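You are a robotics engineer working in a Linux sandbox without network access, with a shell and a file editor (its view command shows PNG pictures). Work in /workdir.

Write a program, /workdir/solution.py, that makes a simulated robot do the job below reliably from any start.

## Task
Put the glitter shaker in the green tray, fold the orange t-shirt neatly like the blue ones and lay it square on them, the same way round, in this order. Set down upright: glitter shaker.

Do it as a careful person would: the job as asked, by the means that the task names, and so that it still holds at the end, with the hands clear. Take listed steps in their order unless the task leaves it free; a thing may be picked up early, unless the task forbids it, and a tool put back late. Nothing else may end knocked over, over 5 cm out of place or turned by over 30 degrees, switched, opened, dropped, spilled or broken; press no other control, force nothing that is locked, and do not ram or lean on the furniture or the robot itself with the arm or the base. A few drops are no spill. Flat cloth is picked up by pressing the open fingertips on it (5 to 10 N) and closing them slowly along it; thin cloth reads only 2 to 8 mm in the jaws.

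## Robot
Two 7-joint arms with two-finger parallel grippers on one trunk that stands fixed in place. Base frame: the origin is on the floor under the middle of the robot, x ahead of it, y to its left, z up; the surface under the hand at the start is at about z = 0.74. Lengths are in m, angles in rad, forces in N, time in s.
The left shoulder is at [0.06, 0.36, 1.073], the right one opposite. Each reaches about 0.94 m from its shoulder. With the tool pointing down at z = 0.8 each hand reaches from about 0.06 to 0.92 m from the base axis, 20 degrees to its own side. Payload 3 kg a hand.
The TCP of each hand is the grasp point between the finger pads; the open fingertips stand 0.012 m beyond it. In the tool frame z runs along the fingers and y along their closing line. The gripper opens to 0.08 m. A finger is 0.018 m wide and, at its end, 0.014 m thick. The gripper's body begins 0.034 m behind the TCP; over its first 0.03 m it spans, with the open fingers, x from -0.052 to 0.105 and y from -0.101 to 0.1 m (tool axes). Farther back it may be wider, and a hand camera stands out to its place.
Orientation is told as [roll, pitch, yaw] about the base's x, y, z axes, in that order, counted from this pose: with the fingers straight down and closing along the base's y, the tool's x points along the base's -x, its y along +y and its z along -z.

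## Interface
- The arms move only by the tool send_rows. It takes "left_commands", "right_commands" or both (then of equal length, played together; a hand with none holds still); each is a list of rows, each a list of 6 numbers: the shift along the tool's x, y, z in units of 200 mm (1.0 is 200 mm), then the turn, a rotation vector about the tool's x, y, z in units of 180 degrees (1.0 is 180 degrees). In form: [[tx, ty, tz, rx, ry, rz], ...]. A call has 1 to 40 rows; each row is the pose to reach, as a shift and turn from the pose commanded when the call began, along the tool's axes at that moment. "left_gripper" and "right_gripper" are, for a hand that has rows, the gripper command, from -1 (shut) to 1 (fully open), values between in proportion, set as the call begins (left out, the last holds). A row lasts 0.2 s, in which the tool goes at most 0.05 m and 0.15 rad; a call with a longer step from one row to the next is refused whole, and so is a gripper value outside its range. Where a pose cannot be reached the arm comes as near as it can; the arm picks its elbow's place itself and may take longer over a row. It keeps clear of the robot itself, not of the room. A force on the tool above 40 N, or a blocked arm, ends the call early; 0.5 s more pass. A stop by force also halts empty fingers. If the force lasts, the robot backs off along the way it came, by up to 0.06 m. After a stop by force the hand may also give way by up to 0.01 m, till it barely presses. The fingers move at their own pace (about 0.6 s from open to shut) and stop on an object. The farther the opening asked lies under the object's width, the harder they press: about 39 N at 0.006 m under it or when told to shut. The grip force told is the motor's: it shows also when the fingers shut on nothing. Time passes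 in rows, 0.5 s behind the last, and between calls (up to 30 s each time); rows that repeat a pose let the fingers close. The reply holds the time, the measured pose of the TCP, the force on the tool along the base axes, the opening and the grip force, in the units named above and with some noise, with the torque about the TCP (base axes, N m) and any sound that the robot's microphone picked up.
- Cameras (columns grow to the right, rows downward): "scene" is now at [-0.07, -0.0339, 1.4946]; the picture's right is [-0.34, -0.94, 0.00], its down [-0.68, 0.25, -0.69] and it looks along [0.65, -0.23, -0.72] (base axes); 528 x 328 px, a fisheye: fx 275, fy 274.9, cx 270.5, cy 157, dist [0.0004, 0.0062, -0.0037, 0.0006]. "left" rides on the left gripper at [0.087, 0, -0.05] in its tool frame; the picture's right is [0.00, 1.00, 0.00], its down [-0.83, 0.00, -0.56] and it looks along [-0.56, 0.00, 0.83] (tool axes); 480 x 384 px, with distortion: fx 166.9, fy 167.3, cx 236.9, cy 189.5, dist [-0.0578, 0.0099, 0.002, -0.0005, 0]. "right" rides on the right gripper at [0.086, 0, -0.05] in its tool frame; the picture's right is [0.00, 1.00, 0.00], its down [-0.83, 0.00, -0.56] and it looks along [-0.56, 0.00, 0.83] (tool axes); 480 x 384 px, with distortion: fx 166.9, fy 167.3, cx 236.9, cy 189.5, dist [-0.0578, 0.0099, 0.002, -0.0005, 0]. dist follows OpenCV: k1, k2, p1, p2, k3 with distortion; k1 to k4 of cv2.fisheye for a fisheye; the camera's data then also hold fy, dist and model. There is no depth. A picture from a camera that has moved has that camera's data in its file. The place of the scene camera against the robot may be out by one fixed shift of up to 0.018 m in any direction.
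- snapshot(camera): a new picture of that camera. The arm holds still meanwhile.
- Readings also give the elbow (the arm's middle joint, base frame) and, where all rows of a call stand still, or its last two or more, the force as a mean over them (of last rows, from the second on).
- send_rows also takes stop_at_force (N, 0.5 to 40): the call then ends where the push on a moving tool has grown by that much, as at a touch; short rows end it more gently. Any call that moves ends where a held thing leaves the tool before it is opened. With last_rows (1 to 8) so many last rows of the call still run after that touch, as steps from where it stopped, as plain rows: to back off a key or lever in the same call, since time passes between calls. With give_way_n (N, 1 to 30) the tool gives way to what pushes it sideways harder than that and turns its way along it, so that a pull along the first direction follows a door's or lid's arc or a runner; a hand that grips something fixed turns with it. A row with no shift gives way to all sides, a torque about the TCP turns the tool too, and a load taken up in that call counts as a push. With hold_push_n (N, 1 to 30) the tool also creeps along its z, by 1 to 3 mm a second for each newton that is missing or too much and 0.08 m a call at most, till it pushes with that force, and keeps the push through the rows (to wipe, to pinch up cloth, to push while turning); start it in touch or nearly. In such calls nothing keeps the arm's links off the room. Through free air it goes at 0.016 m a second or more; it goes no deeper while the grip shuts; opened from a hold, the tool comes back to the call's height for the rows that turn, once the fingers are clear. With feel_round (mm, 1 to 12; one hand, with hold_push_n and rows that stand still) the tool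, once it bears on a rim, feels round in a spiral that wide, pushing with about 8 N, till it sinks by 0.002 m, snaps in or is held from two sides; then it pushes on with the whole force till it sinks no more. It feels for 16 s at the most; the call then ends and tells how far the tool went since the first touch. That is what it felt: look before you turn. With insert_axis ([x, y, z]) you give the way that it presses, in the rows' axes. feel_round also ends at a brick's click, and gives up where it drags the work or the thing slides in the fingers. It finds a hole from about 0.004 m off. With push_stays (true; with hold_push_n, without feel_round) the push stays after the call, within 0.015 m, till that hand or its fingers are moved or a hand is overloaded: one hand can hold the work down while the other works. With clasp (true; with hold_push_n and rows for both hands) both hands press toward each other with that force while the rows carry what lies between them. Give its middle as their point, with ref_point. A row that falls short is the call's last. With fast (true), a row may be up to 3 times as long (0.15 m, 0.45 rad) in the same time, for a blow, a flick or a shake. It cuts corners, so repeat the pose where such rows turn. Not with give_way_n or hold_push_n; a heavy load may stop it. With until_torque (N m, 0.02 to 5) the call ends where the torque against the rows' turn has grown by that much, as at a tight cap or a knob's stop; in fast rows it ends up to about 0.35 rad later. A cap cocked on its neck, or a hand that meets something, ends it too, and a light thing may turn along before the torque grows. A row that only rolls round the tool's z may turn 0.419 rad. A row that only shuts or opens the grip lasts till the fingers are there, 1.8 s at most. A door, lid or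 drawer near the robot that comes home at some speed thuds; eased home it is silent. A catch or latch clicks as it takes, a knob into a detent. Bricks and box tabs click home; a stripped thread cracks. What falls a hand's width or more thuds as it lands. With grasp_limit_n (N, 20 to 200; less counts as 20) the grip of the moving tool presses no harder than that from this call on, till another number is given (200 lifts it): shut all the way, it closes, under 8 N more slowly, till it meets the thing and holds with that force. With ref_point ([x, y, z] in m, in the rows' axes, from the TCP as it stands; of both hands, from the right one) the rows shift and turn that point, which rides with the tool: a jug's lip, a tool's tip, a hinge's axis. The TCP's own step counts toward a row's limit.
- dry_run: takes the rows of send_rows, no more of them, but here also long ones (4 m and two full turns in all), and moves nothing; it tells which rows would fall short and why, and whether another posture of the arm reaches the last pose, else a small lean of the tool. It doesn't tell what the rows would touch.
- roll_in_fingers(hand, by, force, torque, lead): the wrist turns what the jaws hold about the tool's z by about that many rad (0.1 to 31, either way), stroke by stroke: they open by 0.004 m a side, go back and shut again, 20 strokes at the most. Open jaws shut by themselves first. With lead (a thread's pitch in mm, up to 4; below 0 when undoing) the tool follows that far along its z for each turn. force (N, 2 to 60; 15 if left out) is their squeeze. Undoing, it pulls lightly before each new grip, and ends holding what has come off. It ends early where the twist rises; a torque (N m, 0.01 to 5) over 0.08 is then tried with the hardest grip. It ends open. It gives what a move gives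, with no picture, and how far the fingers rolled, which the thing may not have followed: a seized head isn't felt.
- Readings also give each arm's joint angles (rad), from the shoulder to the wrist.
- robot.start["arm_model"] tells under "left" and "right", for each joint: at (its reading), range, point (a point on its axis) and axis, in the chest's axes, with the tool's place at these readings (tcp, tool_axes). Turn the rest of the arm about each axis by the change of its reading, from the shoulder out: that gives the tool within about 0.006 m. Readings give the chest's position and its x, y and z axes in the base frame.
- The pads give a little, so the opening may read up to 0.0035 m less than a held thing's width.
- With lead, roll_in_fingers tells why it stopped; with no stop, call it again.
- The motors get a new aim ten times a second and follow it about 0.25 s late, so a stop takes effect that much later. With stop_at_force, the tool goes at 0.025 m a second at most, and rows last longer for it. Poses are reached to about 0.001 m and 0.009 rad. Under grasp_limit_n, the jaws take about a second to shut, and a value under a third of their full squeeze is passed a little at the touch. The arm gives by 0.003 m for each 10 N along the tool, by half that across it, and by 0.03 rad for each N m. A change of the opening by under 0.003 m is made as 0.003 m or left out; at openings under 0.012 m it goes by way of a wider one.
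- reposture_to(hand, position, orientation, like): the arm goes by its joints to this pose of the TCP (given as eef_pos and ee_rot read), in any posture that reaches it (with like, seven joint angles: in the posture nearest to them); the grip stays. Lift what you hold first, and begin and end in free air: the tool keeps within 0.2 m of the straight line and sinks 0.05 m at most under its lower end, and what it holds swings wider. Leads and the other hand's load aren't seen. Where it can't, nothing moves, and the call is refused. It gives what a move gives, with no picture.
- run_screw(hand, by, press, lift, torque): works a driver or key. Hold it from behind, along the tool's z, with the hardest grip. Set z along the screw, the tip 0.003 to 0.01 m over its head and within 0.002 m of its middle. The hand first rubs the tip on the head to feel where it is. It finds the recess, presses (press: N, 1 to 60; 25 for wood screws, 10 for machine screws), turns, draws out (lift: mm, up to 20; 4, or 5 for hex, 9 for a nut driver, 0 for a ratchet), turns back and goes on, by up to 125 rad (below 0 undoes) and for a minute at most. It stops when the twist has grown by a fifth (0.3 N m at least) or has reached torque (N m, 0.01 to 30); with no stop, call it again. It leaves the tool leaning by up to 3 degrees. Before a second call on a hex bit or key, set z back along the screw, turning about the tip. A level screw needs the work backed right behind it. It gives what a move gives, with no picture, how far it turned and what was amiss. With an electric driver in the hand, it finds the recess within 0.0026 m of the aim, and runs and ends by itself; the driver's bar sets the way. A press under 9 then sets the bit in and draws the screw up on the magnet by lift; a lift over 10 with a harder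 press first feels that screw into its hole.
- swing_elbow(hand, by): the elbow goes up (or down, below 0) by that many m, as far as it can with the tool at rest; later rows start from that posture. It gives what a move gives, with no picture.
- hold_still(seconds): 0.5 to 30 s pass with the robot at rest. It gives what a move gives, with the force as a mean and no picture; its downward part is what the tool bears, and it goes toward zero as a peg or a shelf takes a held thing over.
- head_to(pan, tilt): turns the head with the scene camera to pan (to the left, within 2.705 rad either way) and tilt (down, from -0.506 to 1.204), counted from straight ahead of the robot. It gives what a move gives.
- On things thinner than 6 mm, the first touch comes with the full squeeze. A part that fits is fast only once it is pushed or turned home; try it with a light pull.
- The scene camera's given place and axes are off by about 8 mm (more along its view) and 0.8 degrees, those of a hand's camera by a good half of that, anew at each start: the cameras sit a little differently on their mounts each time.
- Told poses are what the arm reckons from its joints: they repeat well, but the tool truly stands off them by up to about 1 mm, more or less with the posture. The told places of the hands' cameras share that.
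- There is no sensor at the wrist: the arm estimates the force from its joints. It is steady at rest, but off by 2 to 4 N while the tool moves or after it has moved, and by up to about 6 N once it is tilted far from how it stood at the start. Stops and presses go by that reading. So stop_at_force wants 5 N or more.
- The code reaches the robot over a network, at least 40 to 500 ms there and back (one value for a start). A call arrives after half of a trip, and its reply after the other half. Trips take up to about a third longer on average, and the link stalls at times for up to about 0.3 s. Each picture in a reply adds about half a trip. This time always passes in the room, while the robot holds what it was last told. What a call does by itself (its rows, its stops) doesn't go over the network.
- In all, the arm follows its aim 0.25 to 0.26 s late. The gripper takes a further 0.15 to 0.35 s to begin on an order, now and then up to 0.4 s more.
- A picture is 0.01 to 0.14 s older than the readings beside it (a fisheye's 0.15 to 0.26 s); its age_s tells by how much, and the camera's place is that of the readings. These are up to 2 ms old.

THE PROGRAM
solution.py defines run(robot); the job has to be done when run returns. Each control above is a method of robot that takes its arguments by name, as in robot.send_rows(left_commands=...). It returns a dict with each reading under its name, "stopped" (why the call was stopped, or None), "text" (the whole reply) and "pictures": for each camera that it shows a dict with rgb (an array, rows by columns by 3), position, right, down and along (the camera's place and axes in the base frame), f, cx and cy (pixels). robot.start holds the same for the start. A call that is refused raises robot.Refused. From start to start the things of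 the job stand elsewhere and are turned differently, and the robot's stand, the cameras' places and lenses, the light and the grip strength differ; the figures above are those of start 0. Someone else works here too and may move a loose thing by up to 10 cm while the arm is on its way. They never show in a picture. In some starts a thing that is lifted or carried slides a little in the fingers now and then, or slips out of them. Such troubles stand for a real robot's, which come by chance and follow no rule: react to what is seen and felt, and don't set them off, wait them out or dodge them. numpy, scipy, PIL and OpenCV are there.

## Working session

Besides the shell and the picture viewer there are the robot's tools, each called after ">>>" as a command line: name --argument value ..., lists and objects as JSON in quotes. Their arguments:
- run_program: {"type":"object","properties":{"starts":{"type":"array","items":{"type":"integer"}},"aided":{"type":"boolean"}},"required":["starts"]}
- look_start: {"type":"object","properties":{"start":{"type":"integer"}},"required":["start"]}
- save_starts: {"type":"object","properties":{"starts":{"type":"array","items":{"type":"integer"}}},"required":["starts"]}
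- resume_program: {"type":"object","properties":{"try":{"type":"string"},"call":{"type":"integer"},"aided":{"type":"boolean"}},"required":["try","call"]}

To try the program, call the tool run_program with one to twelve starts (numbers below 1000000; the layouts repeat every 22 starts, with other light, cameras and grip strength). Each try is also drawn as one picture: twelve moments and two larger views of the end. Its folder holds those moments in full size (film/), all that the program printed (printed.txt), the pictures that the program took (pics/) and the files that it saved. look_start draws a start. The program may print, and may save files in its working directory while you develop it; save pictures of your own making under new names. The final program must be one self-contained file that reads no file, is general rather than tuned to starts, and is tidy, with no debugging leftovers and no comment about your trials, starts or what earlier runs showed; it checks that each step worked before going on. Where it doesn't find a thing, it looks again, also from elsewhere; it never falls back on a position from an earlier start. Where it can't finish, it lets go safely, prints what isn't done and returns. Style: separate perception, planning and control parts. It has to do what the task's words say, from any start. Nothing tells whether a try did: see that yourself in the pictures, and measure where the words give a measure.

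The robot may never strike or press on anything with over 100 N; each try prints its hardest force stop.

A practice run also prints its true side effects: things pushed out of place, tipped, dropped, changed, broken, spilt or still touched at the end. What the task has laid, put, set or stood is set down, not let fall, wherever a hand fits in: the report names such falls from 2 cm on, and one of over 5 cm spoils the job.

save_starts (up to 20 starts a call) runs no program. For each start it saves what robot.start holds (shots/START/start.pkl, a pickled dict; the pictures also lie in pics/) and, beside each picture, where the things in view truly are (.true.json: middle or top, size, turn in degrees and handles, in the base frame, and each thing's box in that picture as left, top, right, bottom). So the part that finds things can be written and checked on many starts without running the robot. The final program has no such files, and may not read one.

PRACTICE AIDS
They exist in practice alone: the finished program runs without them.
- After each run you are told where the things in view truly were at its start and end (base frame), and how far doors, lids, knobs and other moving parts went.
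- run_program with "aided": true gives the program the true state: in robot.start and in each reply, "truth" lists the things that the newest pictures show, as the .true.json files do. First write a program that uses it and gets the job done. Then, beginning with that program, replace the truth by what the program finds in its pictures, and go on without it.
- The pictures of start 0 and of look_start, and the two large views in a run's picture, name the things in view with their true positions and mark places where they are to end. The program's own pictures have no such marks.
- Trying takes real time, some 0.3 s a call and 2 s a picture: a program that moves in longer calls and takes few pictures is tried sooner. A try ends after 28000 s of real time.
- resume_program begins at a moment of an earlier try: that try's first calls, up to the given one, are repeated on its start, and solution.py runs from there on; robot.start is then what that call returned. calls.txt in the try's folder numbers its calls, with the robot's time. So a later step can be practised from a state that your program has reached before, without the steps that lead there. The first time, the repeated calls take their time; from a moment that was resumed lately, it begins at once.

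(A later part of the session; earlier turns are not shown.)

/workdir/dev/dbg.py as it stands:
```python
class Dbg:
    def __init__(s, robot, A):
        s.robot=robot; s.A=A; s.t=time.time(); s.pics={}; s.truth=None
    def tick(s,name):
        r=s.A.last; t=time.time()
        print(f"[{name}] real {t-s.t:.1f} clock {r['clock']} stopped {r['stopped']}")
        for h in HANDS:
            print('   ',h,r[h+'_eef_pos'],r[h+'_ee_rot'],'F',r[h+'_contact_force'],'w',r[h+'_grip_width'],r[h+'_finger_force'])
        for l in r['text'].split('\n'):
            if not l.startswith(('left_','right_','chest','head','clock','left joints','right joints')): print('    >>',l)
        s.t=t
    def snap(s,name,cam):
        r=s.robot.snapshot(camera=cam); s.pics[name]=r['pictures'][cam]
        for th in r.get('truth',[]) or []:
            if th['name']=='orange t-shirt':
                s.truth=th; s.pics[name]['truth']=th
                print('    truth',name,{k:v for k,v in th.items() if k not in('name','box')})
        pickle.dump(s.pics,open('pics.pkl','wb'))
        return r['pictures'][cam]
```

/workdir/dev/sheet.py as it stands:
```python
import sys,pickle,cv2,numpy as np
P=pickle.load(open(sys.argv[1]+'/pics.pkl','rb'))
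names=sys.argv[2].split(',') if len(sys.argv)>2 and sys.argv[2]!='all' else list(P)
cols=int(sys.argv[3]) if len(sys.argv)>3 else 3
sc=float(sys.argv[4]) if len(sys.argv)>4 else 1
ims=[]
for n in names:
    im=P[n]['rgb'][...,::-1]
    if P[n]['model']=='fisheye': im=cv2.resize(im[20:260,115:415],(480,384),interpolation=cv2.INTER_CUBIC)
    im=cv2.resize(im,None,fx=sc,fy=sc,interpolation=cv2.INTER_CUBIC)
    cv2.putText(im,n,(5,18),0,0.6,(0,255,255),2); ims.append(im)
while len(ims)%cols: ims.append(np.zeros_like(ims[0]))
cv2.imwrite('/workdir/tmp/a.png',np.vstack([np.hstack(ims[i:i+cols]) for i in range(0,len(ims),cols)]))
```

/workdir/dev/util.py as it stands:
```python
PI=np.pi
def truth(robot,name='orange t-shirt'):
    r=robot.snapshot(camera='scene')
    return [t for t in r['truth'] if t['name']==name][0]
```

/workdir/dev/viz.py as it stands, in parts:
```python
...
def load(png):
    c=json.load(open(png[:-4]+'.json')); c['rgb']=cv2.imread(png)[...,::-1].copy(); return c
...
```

```bash
cd /workdir; ls; ls dev runs; cat dev/mk.sh; cat dev/base.py
```

```text
dev
pics
runs
shots
solution.py
start0
tmp
dev:
base.py
cam.py
dbg.py
e1.py
e10.py
e11.py
e12.py
e2.py
e3.py
e4.py
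e5.py
e6.py
e7.py
e8.py
e9.py
kin.py
mk.sh
ov.py
sheet.py
show.sh
util.py
viz.py

runs:
002_start1
004_start0
005_start0
006_start0
007_start0
008_start0
009_start0
010_start0
011_start0
012_start0
013_start0
014_start0
015_start0
016_start0
016_start1
016_start2
cd /workdir; cat dev/base.py dev/dbg.py dev/util.py dev/$1.py > solution.py; python3 -c "import ast;ast.parse(open('solution.py').read())"
import numpy as np, cv2, pickle, time
from scipy.spatial.transform import Rotation as Rot

DOWN = np.diag([-1.0, 1.0, -1.0])
HANDS = ("left", "right")
SHOULDER = {"left": np.array([0.06, 0.36, 1.073]), "right": np.array([0.06, -0.36, 1.073])}
REACH = 0.705

def at(p, z): return np.array([p[0], p[1], z], float)
def unit(v): v = np.asarray(v, float); return v / np.linalg.norm(v)
def way(a): return np.array([np.cos(a), np.sin(a)])
def bearing(v): return float(np.arctan2(v[1], v[0]))
def wrap(a): return (a + np.pi) % (2 * np.pi) - np.pi

def attitude(yaw, lean=(0.0, 0.0)):
    """Fingers down, turned by yaw, then leant so that the tips point along the level vector lean (rad)."""
    return (Rot.from_rotvec([lean[1], -lean[0], 0.0]) * Rot.from_rotvec([0.0, 0.0, yaw])).as_matrix() @ DOWN

def stretch(hand, p, axis):
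    d = p - 0.207 * axis - SHOULDER[hand]
    along = d @ axis
    return np.hypot(along, np.linalg.norm(d - along * axis) - 0.088)

def lean_for(hand, p, toward=None, most=1.2):
    toward = unit((p - SHOULDER[hand])[:2]) if toward is None else toward
    angles = np.arange(0.0, most, 0.005)
    need = np.array([stretch(hand, p, np.r_[toward * np.sin(a), -np.cos(a)]) for a in angles])
    return toward * angles[np.argmax(need <= max(REACH, need.min()))]

class Pose:
    def __init__(self, p, yaw, lean=None):
        self.p, self.yaw = np.array(p, float), float(yaw)
        self.lean = None if lean is None else np.array(lean, float)

class Arms:
    def __init__(self, robot):
        self.robot = robot
        self.last = robot.start
        self.pose = {}
        for h in HANDS:
            self.sync(h)

    def sync(self, h):
        Q = Rot.from_euler("xyz", self.last[h + "_ee_rot"]).as_matrix() @ DOWN
        z = Q[:, 2]
        s = np.hypot(z[0], z[1])
        lean = z[:2] / max(s, 1e-9) * np.arctan2(s, -z[2])
        level = Rot.from_rotvec([-lean[1], lean[0], 0.0]).as_matrix() @ Q
        mid = self.pose[h].yaw if h in self.pose else (-1.2 if h == "left" else 1.2)
        yaw = mid + wrap(bearing(-level[:, 0]) - mid)
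        self.pose[h] = Pose(self.last[h + "_eef_pos"], yaw, lean)

    def rows(self, h, poses):
        p0, Q0 = self.pose[h].p, attitude(self.pose[h].yaw, self.pose[h].lean)
        return [[float(v) for v in np.r_[Q0.T @ (q.p - p0) / 0.2,
                 Rot.from_matrix(Q0.T @ attitude(q.yaw, q.lean)).as_rotvec() / np.pi]] for q in poses]

    def play(self, paths, grip=None, **kw):
        n = len(next(iter(paths.values())))
        for i in range(0, n, 40):
            args = dict(kw)
            for h, path in paths.items():
                args[h + "_commands"] = self.rows(h, path[i:i + 40])
                if grip and h in grip:
                    args[h + "_gripper"] = float(np.clip(grip[h] / 0.04 - 1, -1, 1))
            self.last = self.robot.send_rows(**args)
            short = "approached as far" in self.last["text"]
            if short or self.last["stopped"]:
                print("CUT", self.last["stopped"], [l for l in self.last["text"].split("\n") if "approached" in l])
                for h in paths:
                    self.sync(h)
                return False
            for h, path in paths.items():
                self.pose[h] = path[i:i + 40][-1]
                if "hold_push_n" in kw:
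                    self.sync(h)
        return True

    def trace(self, stages, step=0.04, turn=0.13, hold=0):
        hands = [h for h in HANDS if any(h in s for s in stages)]
        now = {h: self.pose[h] for h in hands}
        paths = {h: [] for h in hands}
        for stage in stages:
            goal = {h: stage.get(h, now[h]) for h in hands}
            goal = {h: Pose(g.p, g.yaw, lean_for(h, g.p) if g.lean is None else g.lean) for h, g in goal.items()}
            n = 1
            for h in hands:
                a, b = now[h], goal[h]
                n = max(n, np.linalg.norm(b.p - a.p) / stage.get("step", step),
                        np.hypot(b.yaw - a.yaw, np.linalg.norm(b.lean - a.lean)) / turn)
            n = int(np.ceil(n))
            for h in hands:
                a, b = now[h], goal[h]
                paths[h] += [Pose(a.p + (b.p - a.p) * s, a.yaw + (b.yaw - a.yaw) * s, a.lean + (b.lean - a.lean) * s)
                             for s in np.arange(1, n + 1) / n] + [b] * stage.get("hold", 0)
            now = goal
        return {h: p + [p[-1]] * hold for h, p in paths.items()}

    def move(self, *stages, step=0.04, turn=0.13, hold=0, grip=None, **kw):
        return self.play(self.trace(stages, step, turn, hold), grip, **kw)

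    def grip(self, widths, **kw):
        return self.play({h: [self.pose[h]] for h in widths}, widths, **kw)
```

```bash
cd /workdir; cat dev/dbg.py dev/util.py; cat dev/cam.py; cat dev/show.sh; cat dev/ov.py
```

```text
class Dbg:
    def __init__(s, robot, A):
        s.robot=robot; s.A=A; s.t=time.time(); s.pics={}; s.truth=None
    def tick(s,name):
        r=s.A.last; t=time.time()
        print(f"[{name}] real {t-s.t:.1f} clock {r['clock']} stopped {r['stopped']}")
        for h in HANDS:
            print('   ',h,r[h+'_eef_pos'],r[h+'_ee_rot'],'F',r[h+'_contact_force'],'w',r[h+'_grip_width'],r[h+'_finger_force'])
        for l in r['text'].split('\n'):
            if not l.startswith(('left_','right_','chest','head','clock','left joints','right joints')): print('    >>',l)
        s.t=t
    def snap(s,name,cam):
        r=s.robot.snapshot(camera=cam); s.pics[name]=r['pictures'][cam]
        for th in r.get('truth',[]) or []:
            if th['name']=='orange t-shirt':
                s.truth=th; s.pics[name]['truth']=th
                print('    truth',name,{k:v for k,v in th.items() if k not in('name','box')})
        pickle.dump(s.pics,open('pics.pkl','wb'))
        return r['pictures'][cam]
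PI=np.pi
def truth(robot,name='orange t-shirt'):
    r=robot.snapshot(camera='scene')
    return [t for t in r['truth'] if t['name']==name][0]
def project(cam, pts):
    d = np.asarray(pts, float) - np.asarray(cam["position"], float)
    x, y, z = (d @ np.asarray(cam[k], float) for k in ("right", "down", "along"))
    k = np.asarray(cam["dist"], float)
    if cam["model"] == "fisheye":
        r = np.hypot(x, y) + 1e-12
        t = np.arctan2(r, z)
        s = t * (1 + k[0] * t**2 + k[1] * t**4 + k[2] * t**6 + k[3] * t**8) / r
        a, b = x * s, y * s
        ok = t < 1.4
    else:
        zz = np.maximum(z, 1e-6)
        x, y = np.clip(x / zz, -9, 9), np.clip(y / zz, -9, 9)
        r2 = x * x + y * y
        s = 1 + k[0] * r2 + k[1] * r2**2 + k[4] * r2**3
        a = x * s + 2 * k[2] * x * y + k[3] * (r2 + 2 * x * x)
        b = y * s + k[2] * (r2 + 2 * y * y) + 2 * k[3] * x * y
        ok = (z > 1e-3) & (r2 < 6)
    u = np.where(ok, cam["cx"] + cam["f"] * a, -1e4)
    v = np.where(ok, cam["cy"] + cam["fy"] * b, -1e4)
    return np.stack([u, v], -1)

def rays(cam, uv):
    uv = np.asarray(uv, float).reshape(-1, 1, 2)
    K = np.array([[cam["f"], 0, cam["cx"]], [0, cam["fy"], cam["cy"]], [0, 0, 1.0]])
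    k = np.asarray(cam["dist"], float)
    if cam["model"] == "fisheye":
        n = cv2.fisheye.undistortPoints(uv, K, k)
    else:
        n = cv2.undistortPointsIter(uv, K, k, None, None, (3, 40, 1e-8))
    n = n.reshape(-1, 2)
    return n[:, :1] * np.asarray(cam["right"]) + n[:, 1:] * np.asarray(cam["down"]) + np.asarray(cam["along"])

def on_plane(cam, uv, z):
    d = rays(cam, uv); p = np.asarray(cam["position"], float)
    return p + d * ((z - p[2]) / d[:, 2])[:, None]

def ortho(cam, z, xr, yr, res, interp=cv2.INTER_CUBIC):
    xs = np.arange(xr[1], xr[0], -res); ys = np.arange(yr[1], yr[0], -res)
    X, Y = np.meshgrid(xs, ys, indexing="ij")
    uv = project(cam, np.stack([X, Y, np.full_like(X, z)], -1)).astype(np.float32)
    return cv2.remap(cam["rgb"], uv[..., 0], uv[..., 1], interp)
cd /workdir; date; R=$(ls -d runs/* | tail -1); echo $R; grep -v truth $R/printed.txt | cut -c1-400; grep 'truth s' $R/printed.txt | cut -c1-420; tail -${3:-14} $R/calls.txt | tr '\n' ';'; python3 dev/sheet.py $R ${1:-all} ${2:-3}
exec(open('/workdir/dev/viz.py').read())
# usage: ov.py run name[,name] z x0 x1 y0 y1 res
R=glob.glob('/workdir/runs/%s*'%sys.argv[1])[0]
P=pickle.load(open(R+'/pics.pkl','rb'))
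z=float(sys.argv[3]); xr=tuple(map(float,sys.argv[4:6])); yr=tuple(map(float,sys.argv[6:8])); res=float(sys.argv[8])
ims=[]
for n in sys.argv[2].split(','):
    im=og(P[n],z,xr,yr,res)
    t=P[n].get('truth')
    if t:
        for l,p in zip('ABCDN',t['own_corners']+[t['neck']]):
            c=(int((yr[1]-p[1])/res),int((xr[1]-p[0])/res)); cv2.circle(im,c,4,(0,0,255),1); cv2.putText(im,l,(c[0]+8,c[1]),0,0.5,(0,0,255),2)
    cv2.putText(im,n,(40,36),0,0.7,(255,255,255),2)
    ims.append(im)
cols=int(sys.argv[9]) if len(sys.argv)>9 else 1
while len(ims)%cols: ims.append(np.zeros_like(ims[0]))
save('/workdir/tmp/b.png',np.vstack([np.hstack(ims[i:i+cols]) for i in range(0,len(ims),cols)]))
```

```bash
cd /workdir; cat dev/e3.py; echo ------; cat dev/e7.py; echo ------; cat dev/e9.py; echo ------; cat dev/e10.py
```

```text
def up(p,z): return np.array([p[0],p[1],z])
def tilt(Q,ang,az=0.0):
    ax=np.array([np.sin(az),-np.cos(az),0.0])
    return Rot.from_rotvec(ax*ang).as_matrix()@Q
def run(robot):
    A = Arms(robot); D=Dbg(robot,A)
    robot.head_to(pan=0.0,tilt=0.6)
    S=[0.706,-0.282]; M=[0.55,-0.02]; T=[0.745,0.37]
    Q=ori(0); Q2=ori(0)
    A.move({'right':(up(S,0.87),Q),'left':([0.45,0.4,1.0],Q)},step=0.048)
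    A.move({'right':(up(S,0.772),Q)})
    A.play({'right':[A.cmd['right']]},grip={'right':-1},grasp_limit_n=20); D.tick('grab')
    A.move({'right':(up(S,0.86),Q)},step=0.048)
    A.move({'right':(up(M,0.86),Q)},step=0.048)
    A.move({'right':(up(M,0.7725),Q)},step=0.03); D.tick('down')
    A.play({'right':[A.cmd['right']]},grip={'right':1},grasp_limit_n=200)
    A.move({'right':(up(M,0.87),Q)},step=0.048)
    A.move({'right':([0.55,-0.35,0.95],ori(np.pi/2))},step=0.048)
    A.move({'left':(up(M,0.87),Q)},step=0.048)
    A.move({'left':(up(M,0.772),Q)})
    A.play({'left':[A.cmd['left']]},grip={'left':-1},grasp_limit_n=20); D.tick('grab')
    A.move({'left':(up(M,0.87),Q)},step=0.048)
    A.move({'left':(up(T,0.87),Q)},step=0.048)
    A.move({'left':(up(T,0.7765),Q)},step=0.03); D.tick('down')
    A.play({'left':[A.cmd['left']]},grip={'left':0.35},grasp_limit_n=200)
    A.move({'left':(up(T,0.87),Q)},step=0.048)
    QL=ori(-np.pi/2); QR=ori(np.pi/2)
    L=np.array([0.712,0.243,0.0]); R=np.array([0.678,-0.200,0.0])
    A.move({'left':(up(L,0.85),QL),'right':(up(R,0.85),QR)},grip={'left':0.0,'right':0.3}); D.tick('above')
    D.snap('l0','left')
    A.move({'left':(up(L,0.7535),QL),'right':(up(R,0.7535),QR)},step=0.02); D.tick('touch')
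    A.play({h:[A.cmd[h]] for h in HANDS},grip={'left':-1,'right':-1}); D.tick('shut')
    A.move({'left':(up(L,0.85),QL),'right':(up(R,0.85),QR)},step=0.03); D.tick('lift')
    c=-0.02; s=0.24
    def two(x,z,t=0,s=s): return {'left':([x,c+s,z],tilt(QL,t)),'right':([x,c-s,z],tilt(QR,t))}
    A.move(two(0.70,1.22,0.2),step=0.045); D.tick('lift2')
    A.move(two(0.87,1.17,0.7),step=0.03,hold=2); D.tick('far')
    D.snap('s4','scene')
    A.move(two(0.85,1.11,0.7),step=0.03)
    A.move(two(0.53,0.84,0),step=0.04); D.tick('lay')
    D.snap('s5','scene'); D.snap('l5','left')
    A.move(two(0.45,0.81,0),step=0.04); D.tick('lay2')
    D.snap('s6','scene'); D.snap('l6','left')
    A.move(two(0.50,0.80,0),step=0.04)
    A.move(two(0.60,0.765,0),step=0.04); D.tick('back')
    D.snap('s7','scene'); D.snap('l7','left')
    A.play({h:[A.cmd[h]] for h in HANDS},grip={'left':0,'right':0}); D.tick('open')
    A.move(two(0.60,0.85,0),step=0.04)
    A.move({'left':([0.62,0.1,1.05],ori(0,0.3)),'right':([0.5,-0.4,1.05],QR)},step=0.048,grip={'left':1,'right':1}); D.tick('look')
    D.snap('l8','left'); D.snap('s8','scene')
------
def run(robot):
    A = Arms(robot); D=Dbg(robot,A)
    c=-0.05; s=0.24
    def two(x,z,**k): return dict(left=Pose([x,c+s,z],-PI/2),right=Pose([x,c-s,z],PI/2),**k)
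    A.move(two(0.68,1.17),two(0.55,1.17,step=0.03),two(0.55,1.12,step=0.03),two(0.86,0.83))
    D.tick('lay'); D.snap('s0','scene')
    A.move(dict(right=Pose([0.88,c-s+0.01,0.775],PI/2)))
    A.grip({'right':0.04}); D.tick('open')
    A.move(dict(right=Pose([0.86,c-s,0.88],PI/2)),dict(right=Pose([0.55,0.03,0.92],0)),grip={'right':0.03},step=0.048)
    D.tick('look'); D.snap('r1','right'); D.snap('s1','scene')
    oc=np.array(D.truth['own_corners'])[:,:2]
    hr,hl=oc[0],oc[1]; e=unit(hr-hl); n=np.array([-e[1],e[0]]); a=bearing(n)
    R=hl+0.016*e+0.012*n
    A.move(dict(right=Pose(at(R,0.79),a)),dict(right=Pose(at(R,0.7525),a),step=0.015)); D.tick('touch')
    D.snap('r2','right')
    A.grip({'right':0}); D.tick('shut')
    D.snap('r3','right')
    def side(x,z,dz=0.083,**k): return dict(left=Pose([x,0.16,z+dz],-PI/2),right=Pose([x,-0.205,z],PI/2),**k)
    A.move(dict(left=Pose([0.82,0.19,0.98],-PI/2),right=Pose([0.55,0.0,0.95],0.5)),
           dict(left=Pose([0.76,0.18,1.15],-PI/2),right=Pose([0.60,-0.13,1.08],1.1)),
           side(0.72,1.21),hold=2,step=0.045); D.tick('hang')
    D.snap('s3','scene')
    A.move(side(0.88,1.19),step=0.03); D.tick('far')
    D.snap('s4','scene')
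    A.move(side(0.87,1.16),side(0.55,0.815)); D.tick('lay')
    D.snap('s5','scene'); D.snap('l5','left'); D.snap('r5','right')
    A.move(dict(left=Pose([0.61,0.16,0.87],-PI/2),right=Pose([0.58,-0.205,0.80],PI/2)),
           dict(left=Pose([0.705,0.16,0.77],-PI/2),right=Pose([0.61,-0.205,0.765],PI/2)),step=0.03); D.tick('fold')
    A.grip({'left':0.04,'right':0.04})
    A.move(dict(left=Pose([0.705,0.16,0.87],-PI/2),right=Pose([0.61,-0.205,0.87],PI/2)),
           dict(left=Pose([0.62,0.05,1.05],0,[-0.3,0]),right=Pose([0.5,-0.4,1.05],PI/2)),step=0.048); D.tick('look')
    D.snap('l8','left'); D.snap('s8','scene')
------
def run(robot):
    A = Arms(robot); D=Dbg(robot,A)
    GC=np.array([0.385,0.255]); GB=np.array([0.012,0.158])
    span=np.linalg.norm(GC-GB); a0=np.arctan2(GC[1]-GB[1],GC[0]-GB[0])
    def hang(tau,x=0.72,z=1.30,**k):
        a=a0-tau
        return dict(left=Pose([x,0.17,z],-PI/2),right=Pose([x,0.17-span*np.cos(a),z-span*np.sin(a)],PI/2),**k)
    F=dict(O=np.array([0.62,-0.235]),eu=np.array([0.,1.]))
    def flat(q): eu=F['eu']; return F['O']+eu*q[0]+np.array([-eu[1],eu[0]])*q[1]
    def roll(tau,d,dz=0,**k):
        n=np.array([-np.sin(tau),np.cos(tau)])
        out={}
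        for h,G,yaw in (('left',GC,-PI/2),('right',GB,PI/2)):
            hh=(G-np.array([0.235,d]))@n
            out[h]=Pose(at(flat(G-n*hh),0.745+hh+dz),yaw)
        return dict(out,**k)
    T=np.radians(10)
    A.move(hang(np.radians(22),step=0.03),roll(T,-0.27,0.05,step=0.035,hold=2)); D.tick('start'); D.snap('s3','scene')
    A.move(roll(T,-0.22,0.03),roll(T,-0.05),roll(T/2,0.05),roll(0,0.105),step=0.04)
    A.move(dict(left=Pose(at(flat(GC),0.78),-PI/2),right=Pose(at(flat(GB),0.77),PI/2)),step=0.03)
    D.tick('laid'); D.snap('s4','scene'); D.snap('l4','left'); D.snap('r4','right')
    def frame():
        t=D.truth; N=np.array(t['neck'][:2]); Ac=np.array(t['own_corners'][0][:2])
        d=N-Ac; a=bearing(d)-np.arctan2(0.174,0.465); F['eu']=way(a); F['O']=N-0.465*F['eu']
        print('frame',F,np.linalg.norm(d))
    frame()
    def over(s,G2,sg,yaws,**k):
        out={}
        for h,G,yaw in zip(HANDS,G2,yaws):
            r=abs(G[1])-0.108
            out[h]=Pose(at(flat([G[0],sg*(0.108+r*np.cos(s))]),max(0.745+r*np.sin(s)*0.7,0.77)),yaw)
        return dict(out,**k)
    Y=(-PI/2,PI/2)
    A.move(*[over(s,(GC,GB),1,Y) for s in (0.7,1.3,1.9,2.4,2.8)],step=0.03); D.tick('fold')
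    A.grip({'left':0.03,'right':0.03}); D.tick('open')
    A.move({h:Pose(A.pose[h].p+[0,0,0.08],A.pose[h].yaw) for h in HANDS},
           dict(left=Pose([0.66,0.12,1.0],0,[-0.1,0]),right=Pose([0.66,-0.3,1.0],0)),step=0.048); D.tick('look')
    D.snap('l5','left'); D.snap('r5','right'); D.snap('s5','scene')
------
def run(robot):
    A = Arms(robot); D=Dbg(robot,A)
    L=np.array([0.838,0.112]); R=np.array([0.748,-0.182])
    ll=lean_for('left',at(L,0.753),toward=np.array([1.,0])); print(ll)
    A.move(dict(left=Pose(at(L,0.80),0,ll),right=Pose(at(R,0.80),PI/2)),step=0.048,grip={'left':0.03,'right':0.03})
    A.move(dict(left=Pose(at(L,0.7535),0,ll),right=Pose(at(R,0.7525),PI/2)),step=0.02); D.tick('touch')
    D.snap('l0','left'); D.snap('r0','right')
    A.grip({'left':0,'right':0}); D.tick('shut')
    D.snap('l1','left'); D.snap('r1','right')
    xc=0.712
    def over(s,**k):
        out={}
        for h,G,yaw in (('left',L,-0.6*min(1,s)),('right',np.array([0.765,-0.205]),PI/2)):
            r=G[0]-xc
            out[h]=Pose([xc+r*np.cos(s),G[1]+(0.015*s/3 if h=='left' else 0),max(0.75+r*np.sin(s)*0.75,0.775)],yaw)
        return dict(out,**k)
    A.move(*[over(s) for s in (0.5,1.0,1.5,2.0,2.4,2.8)],step=0.03); D.tick('fold')
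    D.snap('l2','left'); D.snap('r2','right')
    A.grip({'left':0.03,'right':0.03}); D.tick('open')
    A.move({h:Pose(A.pose[h].p+[0,0,0.08],A.pose[h].yaw) for h in HANDS},
           dict(left=Pose([0.66,0.12,1.0],0,[-0.1,0]),right=Pose([0.66,-0.3,1.0],0)),step=0.048); D.tick('look')
    D.snap('l5','left'); D.snap('r5','right'); D.snap('s5','scene')
    def dry(name,*stages):
        paths=A.trace(stages,step=0.1,turn=0.4)
        r=robot.dry_run(**{h+'_commands':A.rows(h,p) for h,p in paths.items()})
        print(name,len(paths['left']),r['text'][:500])
    for yl,yr in ((-PI,0),(-PI/2,PI/2),(0,0),(-PI/2,0),(-PI,PI/2)):
        for lean in (0,0.3):
            dry((round(yl,1),round(yr,1),lean),dict(left=Pose([0.695,0.19,0.85],yl,[-lean*0.5,0])),
                dict(left=Pose([0.695,0.19,0.757],yl,[-lean*0.5,0]),right=Pose([0.535,0.19,0.757],yr,[lean,0])))
```

View /workdir/start0/pics/000_scene.png

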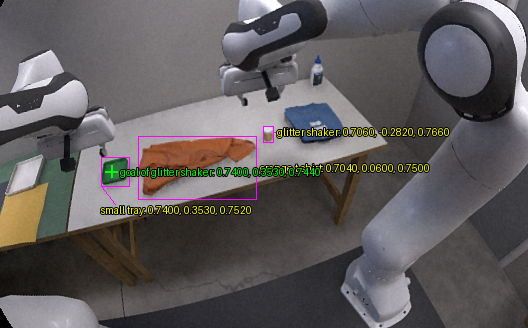

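```bash
cd /workdir; ls runs/014_start0 runs/014_start0/film | head -50; cat runs/014_start0/printed.txt | cut -c1-500 | tail -40; python3 dev/ov.py 014 l5,r5 0.745 0.42 0.95 -0.65 0.5 0.0012 1; cat dev/viz.py; cat dev/sheet.py
```

```text
runs/014_start0:
calls.txt
film
film.png
pics
pics.pkl
printed.txt
solution.py

runs/014_start0/film:
00_61s.png
01_69s.png
02_69s.png
03_76s.png
04_85s.png
05_85s.png
06_95s.png
07_95s.png
08_100s.png
09_104s.png
10_104s.png
11_105s.png
[0.195 0.   ]
[touch] real 6.5 clock 89.2 stopped None
    left [0.8385, 0.1116, 0.7562] [-0.002, -0.195, 0.002] F [-1.3, 1.0, 7.0] w 0.0302 0.1
    right [0.7479, -0.1812, 0.7551] [0.002, 0.002, 1.571] F [-0.3, -1.2, 5.3] w 0.0295 0.4
    truth l0 {'centre': [0.635, 0.016, 0.747], 'corners': [[0.54, 0.231, 0.75], [0.511, -0.251, 0.749], [0.769, -0.194, 0.742], [0.858, 0.128, 0.745]], 'top_z': 0.777, 'own_corners': [[0.769, -0.194, 0.742], [0.524, -0.241, 0.753], [0.656, 0.13, 0.777], [0.858, 0.116, 0.748]], 'lies_open': 0.69, 'neck': [0.607, 0.222, 0.742]}
    truth r0 {'centre': [0.635, 0.016, 0.747], 'corners': [[0.54, 0.231, 0.75], [0.511, -0.251, 0.749], [0.769, -0.194, 0.742], [0.858, 0.128, 0.745]], 'top_z': 0.777, 'own_corners': [[0.769, -0.194, 0.742], [0.524, -0.241, 0.753], [0.656, 0.13, 0.777], [0.858, 0.116, 0.748]], 'lies_open': 0.69, 'neck': [0.607, 0.222, 0.742]}
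[shut] real 30.8 clock 95.0 stopped None
    left [0.8381, 0.1112, 0.7563] [-0.004, -0.199, 0.002] F [0.1, 0.4, 4.9] w 0.0038 9.7
    right [0.7477, -0.1807, 0.7548] [0.002, 0.002, 1.571] F [-0.3, -0.6, 5.4] w 0.003 15.1
    truth l1 {'centre': [0.636, 0.016, 0.747], 'corners': [[0.542, 0.232, 0.75], [0.512, -0.251, 0.749], [0.752, -0.206, 0.75], [0.861, 0.119, 0.749]], 'top_z': 0.777, 'own_corners': [[0.756, -0.194, 0.742], [0.524, -0.241, 0.753], [0.657, 0.13, 0.776], [0.861, 0.119, 0.749]], 'lies_open': 0.68, 'neck': [0.609, 0.222, 0.742]}
    truth r1 {'centre': [0.636, 0.016, 0.747], 'corners': [[0.542, 0.232, 0.75], [0.512, -0.251, 0.749], [0.752, -0.206, 0.75], [0.861, 0.119, 0.749]], 'top_z': 0.777, 'own_corners': [[0.756, -0.194, 0.742], [0.524, -0.241, 0.753], [0.657, 0.13, 0.776], [0.861, 0.119, 0.749]], 'lies_open': 0.68, 'neck': [0.609, 0.222, 0.742]}
[fold] real 21.5 clock 99.0 stopped None
    left [0.5929, 0.1249, 0.7815] [0.002, -0.002, -0.595] F [0.5, -0.4, 0.0] w 0.0036 9.5
    right [0.6614, -0.2049, 0.7751] [0.002, 0.002, 1.571] F [0.9, -1.1, 1.9] w 0.003 15.4
    truth l2 {'centre': [0.6, 0.017, 0.75], 'corners': [[0.671, 0.225, 0.75], [0.542, 0.232, 0.751], [0.512, -0.251, 0.749], [0.676, -0.234, 0.749]], 'top_z': 0.782, 'own_corners': [[0.67, -0.219, 0.76], [0.524, -0.241, 0.752], [0.614, 0.124, 0.757], [0.615, 0.118, 0.769]], 'lies_open': 0.47, 'neck': [0.609, 0.222, 0.742]}
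    truth r2 {'centre': [0.6, 0.017, 0.75], 'corners': [[0.671, 0.225, 0.75], [0.542, 0.232, 0.751], [0.512, -0.251, 0.749], [0.676, -0.234, 0.749]], 'top_z': 0.782, 'own_corners': [[0.67, -0.219, 0.76], [0.524, -0.241, 0.752], [0.614, 0.124, 0.757], [0.615, 0.118, 0.769]], 'lies_open': 0.47, 'neck': [0.609, 0.222, 0.742]}
[open] real 9.7 clock 100.4 stopped None
    left [0.5929, 0.1248, 0.7817] [0.002, 0.0, -0.595] F [0.2, 0.0, -0.1] w 0.0296 0.1
    right [0.6616, -0.2049, 0.7754] [0.002, 0.002, 1.571] F [1.2, -1.4, 2.0] w 0.03 0.0
[look] real 8.5 clock 104.0 stopped None
    left [0.6602, 0.1193, 0.9993] [0.0, 0.105, 0.002] F [0.0, 0.6, -0.6] w 0.0296 0.1
    right [0.6599, -0.2998, 1.0] [0.004, -0.002, 0.002] F [1.0, -0.7, 0.1] w 0.03 0.0
    truth l5 {'centre': [0.601, 0.016, 0.75], 'corners': [[0.671, 0.225, 0.751], [0.542, 0.232, 0.751], [0.512, -0.251, 0.749], [0.676, -0.237, 0.748]], 'top_z': 0.783, 'own_corners': [[0.682, -0.219, 0.765], [0.524, -0.241, 0.752], [0.617, 0.121, 0.761], [0.615, 0.115, 0.777]], 'lies_open': 0.48, 'neck': [0.609, 0.222, 0.742]}
    truth r5 {'centre': [0.601, 0.016, 0.75], 'corners': [[0.671, 0.225, 0.751], [0.542, 0.232, 0.751], [0.512, -0.251, 0.749], [0.676, -0.237, 0.748]], 'top_z': 0.783, 'own_corners': [[0.682, -0.219, 0.765], [0.524, -0.241, 0.752], [0.617, 0.121, 0.761], [0.615, 0.115, 0.777]], 'lies_open': 0.48, 'neck': [0.609, 0.222, 0.742]}
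    truth s5 {'centre': [0.601, 0.016, 0.75], 'corners': [[0.671, 0.225, 0.751], [0.542, 0.232, 0.751], [0.512, -0.251, 0.749], [0.676, -0.237, 0.748]], 'top_z': 0.783, 'own_corners': [[0.682, -0.219, 0.765], [0.524, -0.241, 0.752], [0.617, 0.121, 0.761], [0.615, 0.115, 0.777]], 'lies_open': 0.48, 'neck': [0.609, 0.222, 0.742]}
(-3.1, 0, 0) 14 left hand would fall short: row 14 (row 14: the arm would meet the other arm; short by 0.015 m and 0.0 rad; another posture of the arm reaches the last pose)
right hand would fall short: row 14 (row 14: the arm would meet the other arm; short by 0.094 m and 0.0 rad; another posture of the arm reaches the last pose)
(-3.1, 0, 0.3) 14 every row is in reach
(-1.6, 1.6, 0) 10 right hand would fall short: row 9, 10 (row 9: the arm would meet the other arm; short by 0.044 m and 0.122 rad; another posture of the arm reaches the last pose)
(-1.6, 1.6, 0.3) 10 every row is in reach
(0, 0, 0) 8 left hand would fall short: row 8 (row 8: the arm would meet the other arm; short by 0.015 m and 0.0 rad; another posture of the arm reaches the last pose)
right hand would fall short: row 8 (row 8: the arm would meet the other arm; short by 0.094 m and 0.0 rad; another posture of the arm reaches the last pose)
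(0, 0, 0.3) 8 every row is in reach
(-1.6, 0, 0) 10 left hand would fall short: row 10 (row 10: the arm would meet the other arm; short by 0.015 m and 0.0 rad; another posture of the arm reaches the last pose)
right hand would fall short: row 10 (row 10: the arm would meet the other arm; short by 0.094 m and 0.0 rad; another posture of the arm reaches the last pose)
(-1.6, 0, 0.3) 10 every row is in reach
(-3.1, 1.6, 0) 14 right hand would fall short: row 13, 14 (row 13: the arm would meet the other arm; short by 0.028 m and 0.07 rad; another posture of the arm reaches the last pose)
(-3.1, 1.6, 0.3) 14 every row is in reach
import numpy as np, cv2, json, pickle, glob, os, sys
exec(open('/workdir/dev/cam.py').read())
def load(png):
    c=json.load(open(png[:-4]+'.json')); c['rgb']=cv2.imread(png)[...,::-1].copy(); return c
def grid(im,xr,yr,res,step=0.05):
    im=np.ascontiguousarray(im)
    for x in np.arange(np.ceil(xr[0]/step)*step,xr[1],step):
        r=int(round((xr[1]-x)/res)); cv2.putText(im,'%.2f'%x,(0,r+4),0,0.4,(255,255,0),1)
        for y in np.arange(np.ceil(yr[0]/step)*step,yr[1],step):
            c=int(round((yr[1]-y)/res)); cv2.drawMarker(im,(c,r),(0,255,255),cv2.MARKER_CROSS,5)
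    for y in np.arange(np.ceil(yr[0]/step)*step,yr[1],step):
        c=int(round((yr[1]-y)/res)); cv2.putText(im,'%.2f'%y,(c-16,12),0,0.4,(255,255,0),1)
    return im
def og(cam,z,xr,yr,res,step=0.05): return grid(ortho(cam,z,xr,yr,res),xr,yr,res,step)
def save(n,im): cv2.imwrite(n,np.ascontiguousarray(im[...,::-1]))
import sys,pickle,cv2,numpy as np
P=pickle.load(open(sys.argv[1]+'/pics.pkl','rb'))
names=sys.argv[2].split(',') if len(sys.argv)>2 and sys.argv[2]!='all' else list(P)
cols=int(sys.argv[3]) if len(sys.argv)>3 else 3
sc=float(sys.argv[4]) if len(sys.argv)>4 else 1
ims=[]
for n in names:
    im=P[n]['rgb'][...,::-1]
    if P[n]['model']=='fisheye': im=cv2.resize(im[20:260,115:415],(480,384),interpolation=cv2.INTER_CUBIC)
    im=cv2.resize(im,None,fx=sc,fy=sc,interpolation=cv2.INTER_CUBIC)
    cv2.putText(im,n,(5,18),0,0.6,(0,255,255),2); ims.append(im)
while len(ims)%cols: ims.append(np.zeros_like(ims[0]))
cv2.imwrite('/workdir/tmp/a.png',np.vstack([np.hstack(ims[i:i+cols]) for i in range(0,len(ims),cols)]))
```

View /workdir/tmp/b.png

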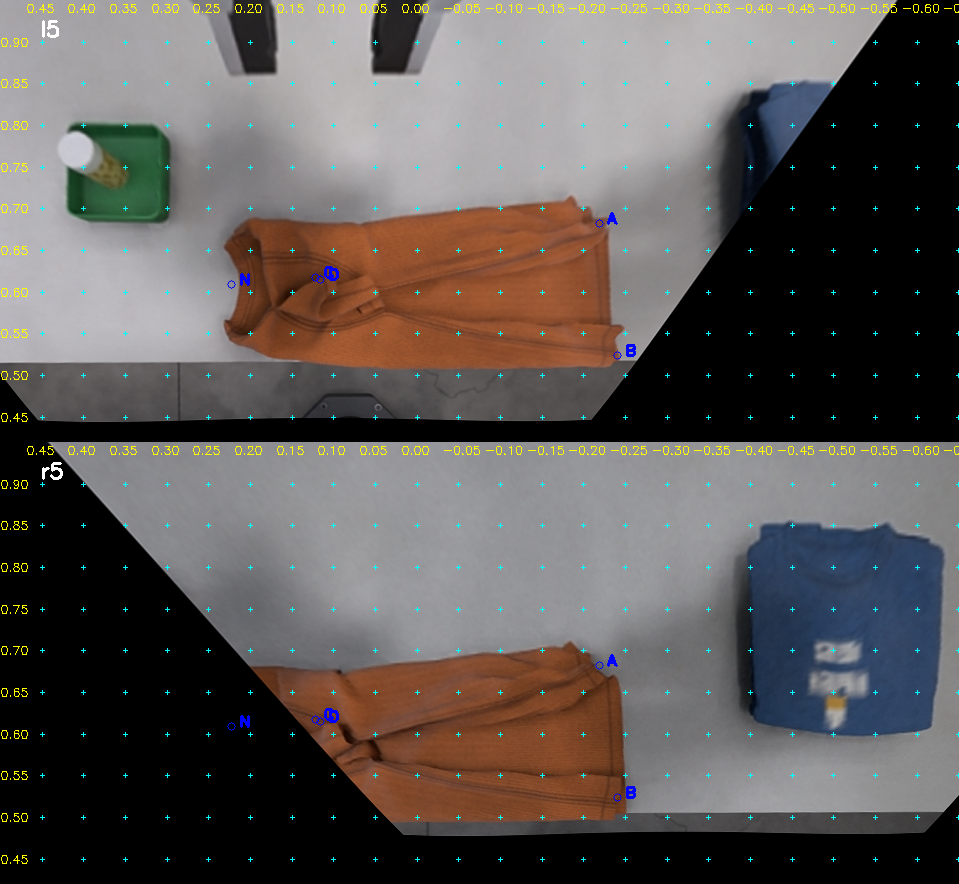

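```bash
cd /workdir; python3 - <<'E'
import json,glob
d=json.load(open(glob.glob('shots/0/pics/*scene.true.json')[0]))
print(type(d), d.keys() if isinstance(d,dict) else len(d))
print(json.dumps(d)[:2500])
E
```

```text
<class 'dict'> dict_keys(['time_s', 'things'])
{"time_s": 0.0, "things": [{"name": "glitter shaker", "centre": [0.706, -0.282, 0.766], "size": [0.038, 0.038, 0.052], "yaw": 119.0, "tilt": 0, "foot_top_z": [0.74, 0.792], "box": [263, 126, 273, 142]}, {"name": "green tray", "top": [0.74, 0.353, 0.744], "size": [0.1, 0.1], "yaw": -93.0}, {"name": "orange t-shirt", "centre": [0.704, 0.06, 0.75], "corners": [[0.812, 0.22, 0.765], [0.581, 0.225, 0.758], [0.644, -0.203, 0.759], [0.721, -0.195, 0.748]], "top_z": 0.784, "own_corners": [[0.644, 0.157, 0.767], [0.622, 0.117, 0.742], [0.71, 0.245, 0.758], [0.664, -0.209, 0.741]], "lies_open": 0.42, "neck": [0.67, -0.019, 0.772], "box": [138, 136, 256, 199]}, {"name": "small tray", "centre": [0.74, 0.353, 0.752], "size": [0.11, 0.11, 0.025], "yaw": -93.0, "tilt": 0, "foot_top_z": [0.74, 0.765], "box": [101, 157, 129, 186]}]}
```

```bash
cd /workdir; grep -l -i "blue\|pile\|folded" shots/*/pics/*.true.json | head -3; python3 - <<'E'
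import json,glob,collections
names=collections.Counter()
for f in glob.glob('shots/*/pics/*.true.json'):
    for t in json.load(open(f))['things']: names[t['name']]+=1
print(names)
E
grep -h -i "blue\|pile" runs/016_start0/printed.txt | head -5 | cut -c1-600; cat dev/e12.py
```

```text
shots/1/pics/000_left.true.json
shots/1/pics/000_right.true.json
shots/1/pics/000_scene.true.json
Counter({'folded blue t-shirt': 144, 'glitter shaker': 120, 'green tray': 120, 'orange t-shirt': 120, 'small tray': 120})
[{'name': 'folded blue t-shirt', 'centre': [0.728, -0.501, 0.75], 'size': [0.215, 0.244, 0.021], 'yaw': -95.0, 'tilt': 0, 'foot_top_z': [0.738, 0.762]}, {'name': 'folded blue t-shirt', 'centre': [0.719, -0.49, 0.771], 'size': [0.215, 0.244, 0.021], 'yaw': -92.0, 'tilt': 0, 'foot_top_z': [0.761, 0.781]}]
[{'name': 'folded blue t-shirt', 'centre': [0.727, -0.48, 0.75], 'size': [0.215, 0.244, 0.021], 'yaw': -93.0, 'tilt': 0, 'foot_top_z': [0.738, 0.762]}, {'name': 'folded blue t-shirt', 'centre': [0.717, -0.472, 0.771], 'size': [0.215, 0.244, 0.021], 'yaw': -91.0, 'tilt': 0, 'foot_top_z': [0.761, 0.781]}]
def run(robot):
    A = Arms(robot); D=Dbg(robot,A)
    def dry(name,*stages):
        paths=A.trace(stages,step=0.1,turn=0.4)
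        r=robot.dry_run(**{h+'_commands':A.rows(h,p) for h,p in paths.items()})
        print(name,len(paths['right']),r['text'][:300].replace('\n',' | '))
    for lean in (0.0,0.15,0.3):
        dry(('hem',lean),dict(right=Pose([0.69,-0.215,0.757],PI,[0,0])),dict(left=Pose([0.53,-0.215,0.757],0,[lean,0])))
    for y in (0.1,0.2):
      for lean in (0.3,0.5,0.8):
        dry(('end',y,lean),dict(right=Pose([0.69,-0.215,0.9],PI,[0,0])),dict(left=Pose([0.53,-0.215,0.9],0,[0.3,0])),
            dict(right=Pose([0.69,y,0.78],PI),left=Pose([0.53,y,0.78],0,[lean*0.7,-lean*0.7])))
    def pile():
        r=robot.snapshot(camera='right'); D.snap('p%d'%len(D.pics),'right')
        b=sorted([t for t in r['truth'] if t['name']=='folded blue t-shirt'],key=lambda t:t['centre'][2]); print(b); return b
    look=dict(right=Pose([0.68,-0.47,1.0],0))
    A.move(look,step=0.048); b=pile()
    c=np.array(b[0]['centre'][:2]); a=np.radians(b[0]['yaw']+90); e=way(a); n=way(a+PI/2)
    p=c-n*0.14
    A.move(dict(right=Pose(at(p,0.85),a+PI/2,[0,0])),dict(right=Pose(at(p,0.758),a+PI/2,[0,0])))
    A.move(dict(right=Pose(at(p+n*0.05,0.758),a+PI/2,[0,0])),step=0.01); D.tick('push'); D.snap('q','right')
    A.move(dict(right=Pose(at(p+n*0.03,0.758),a+PI/2,[0,0])),dict(right=Pose(at(p+n*0.03,0.87),a+PI/2,[0,0])),look); pile()
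```

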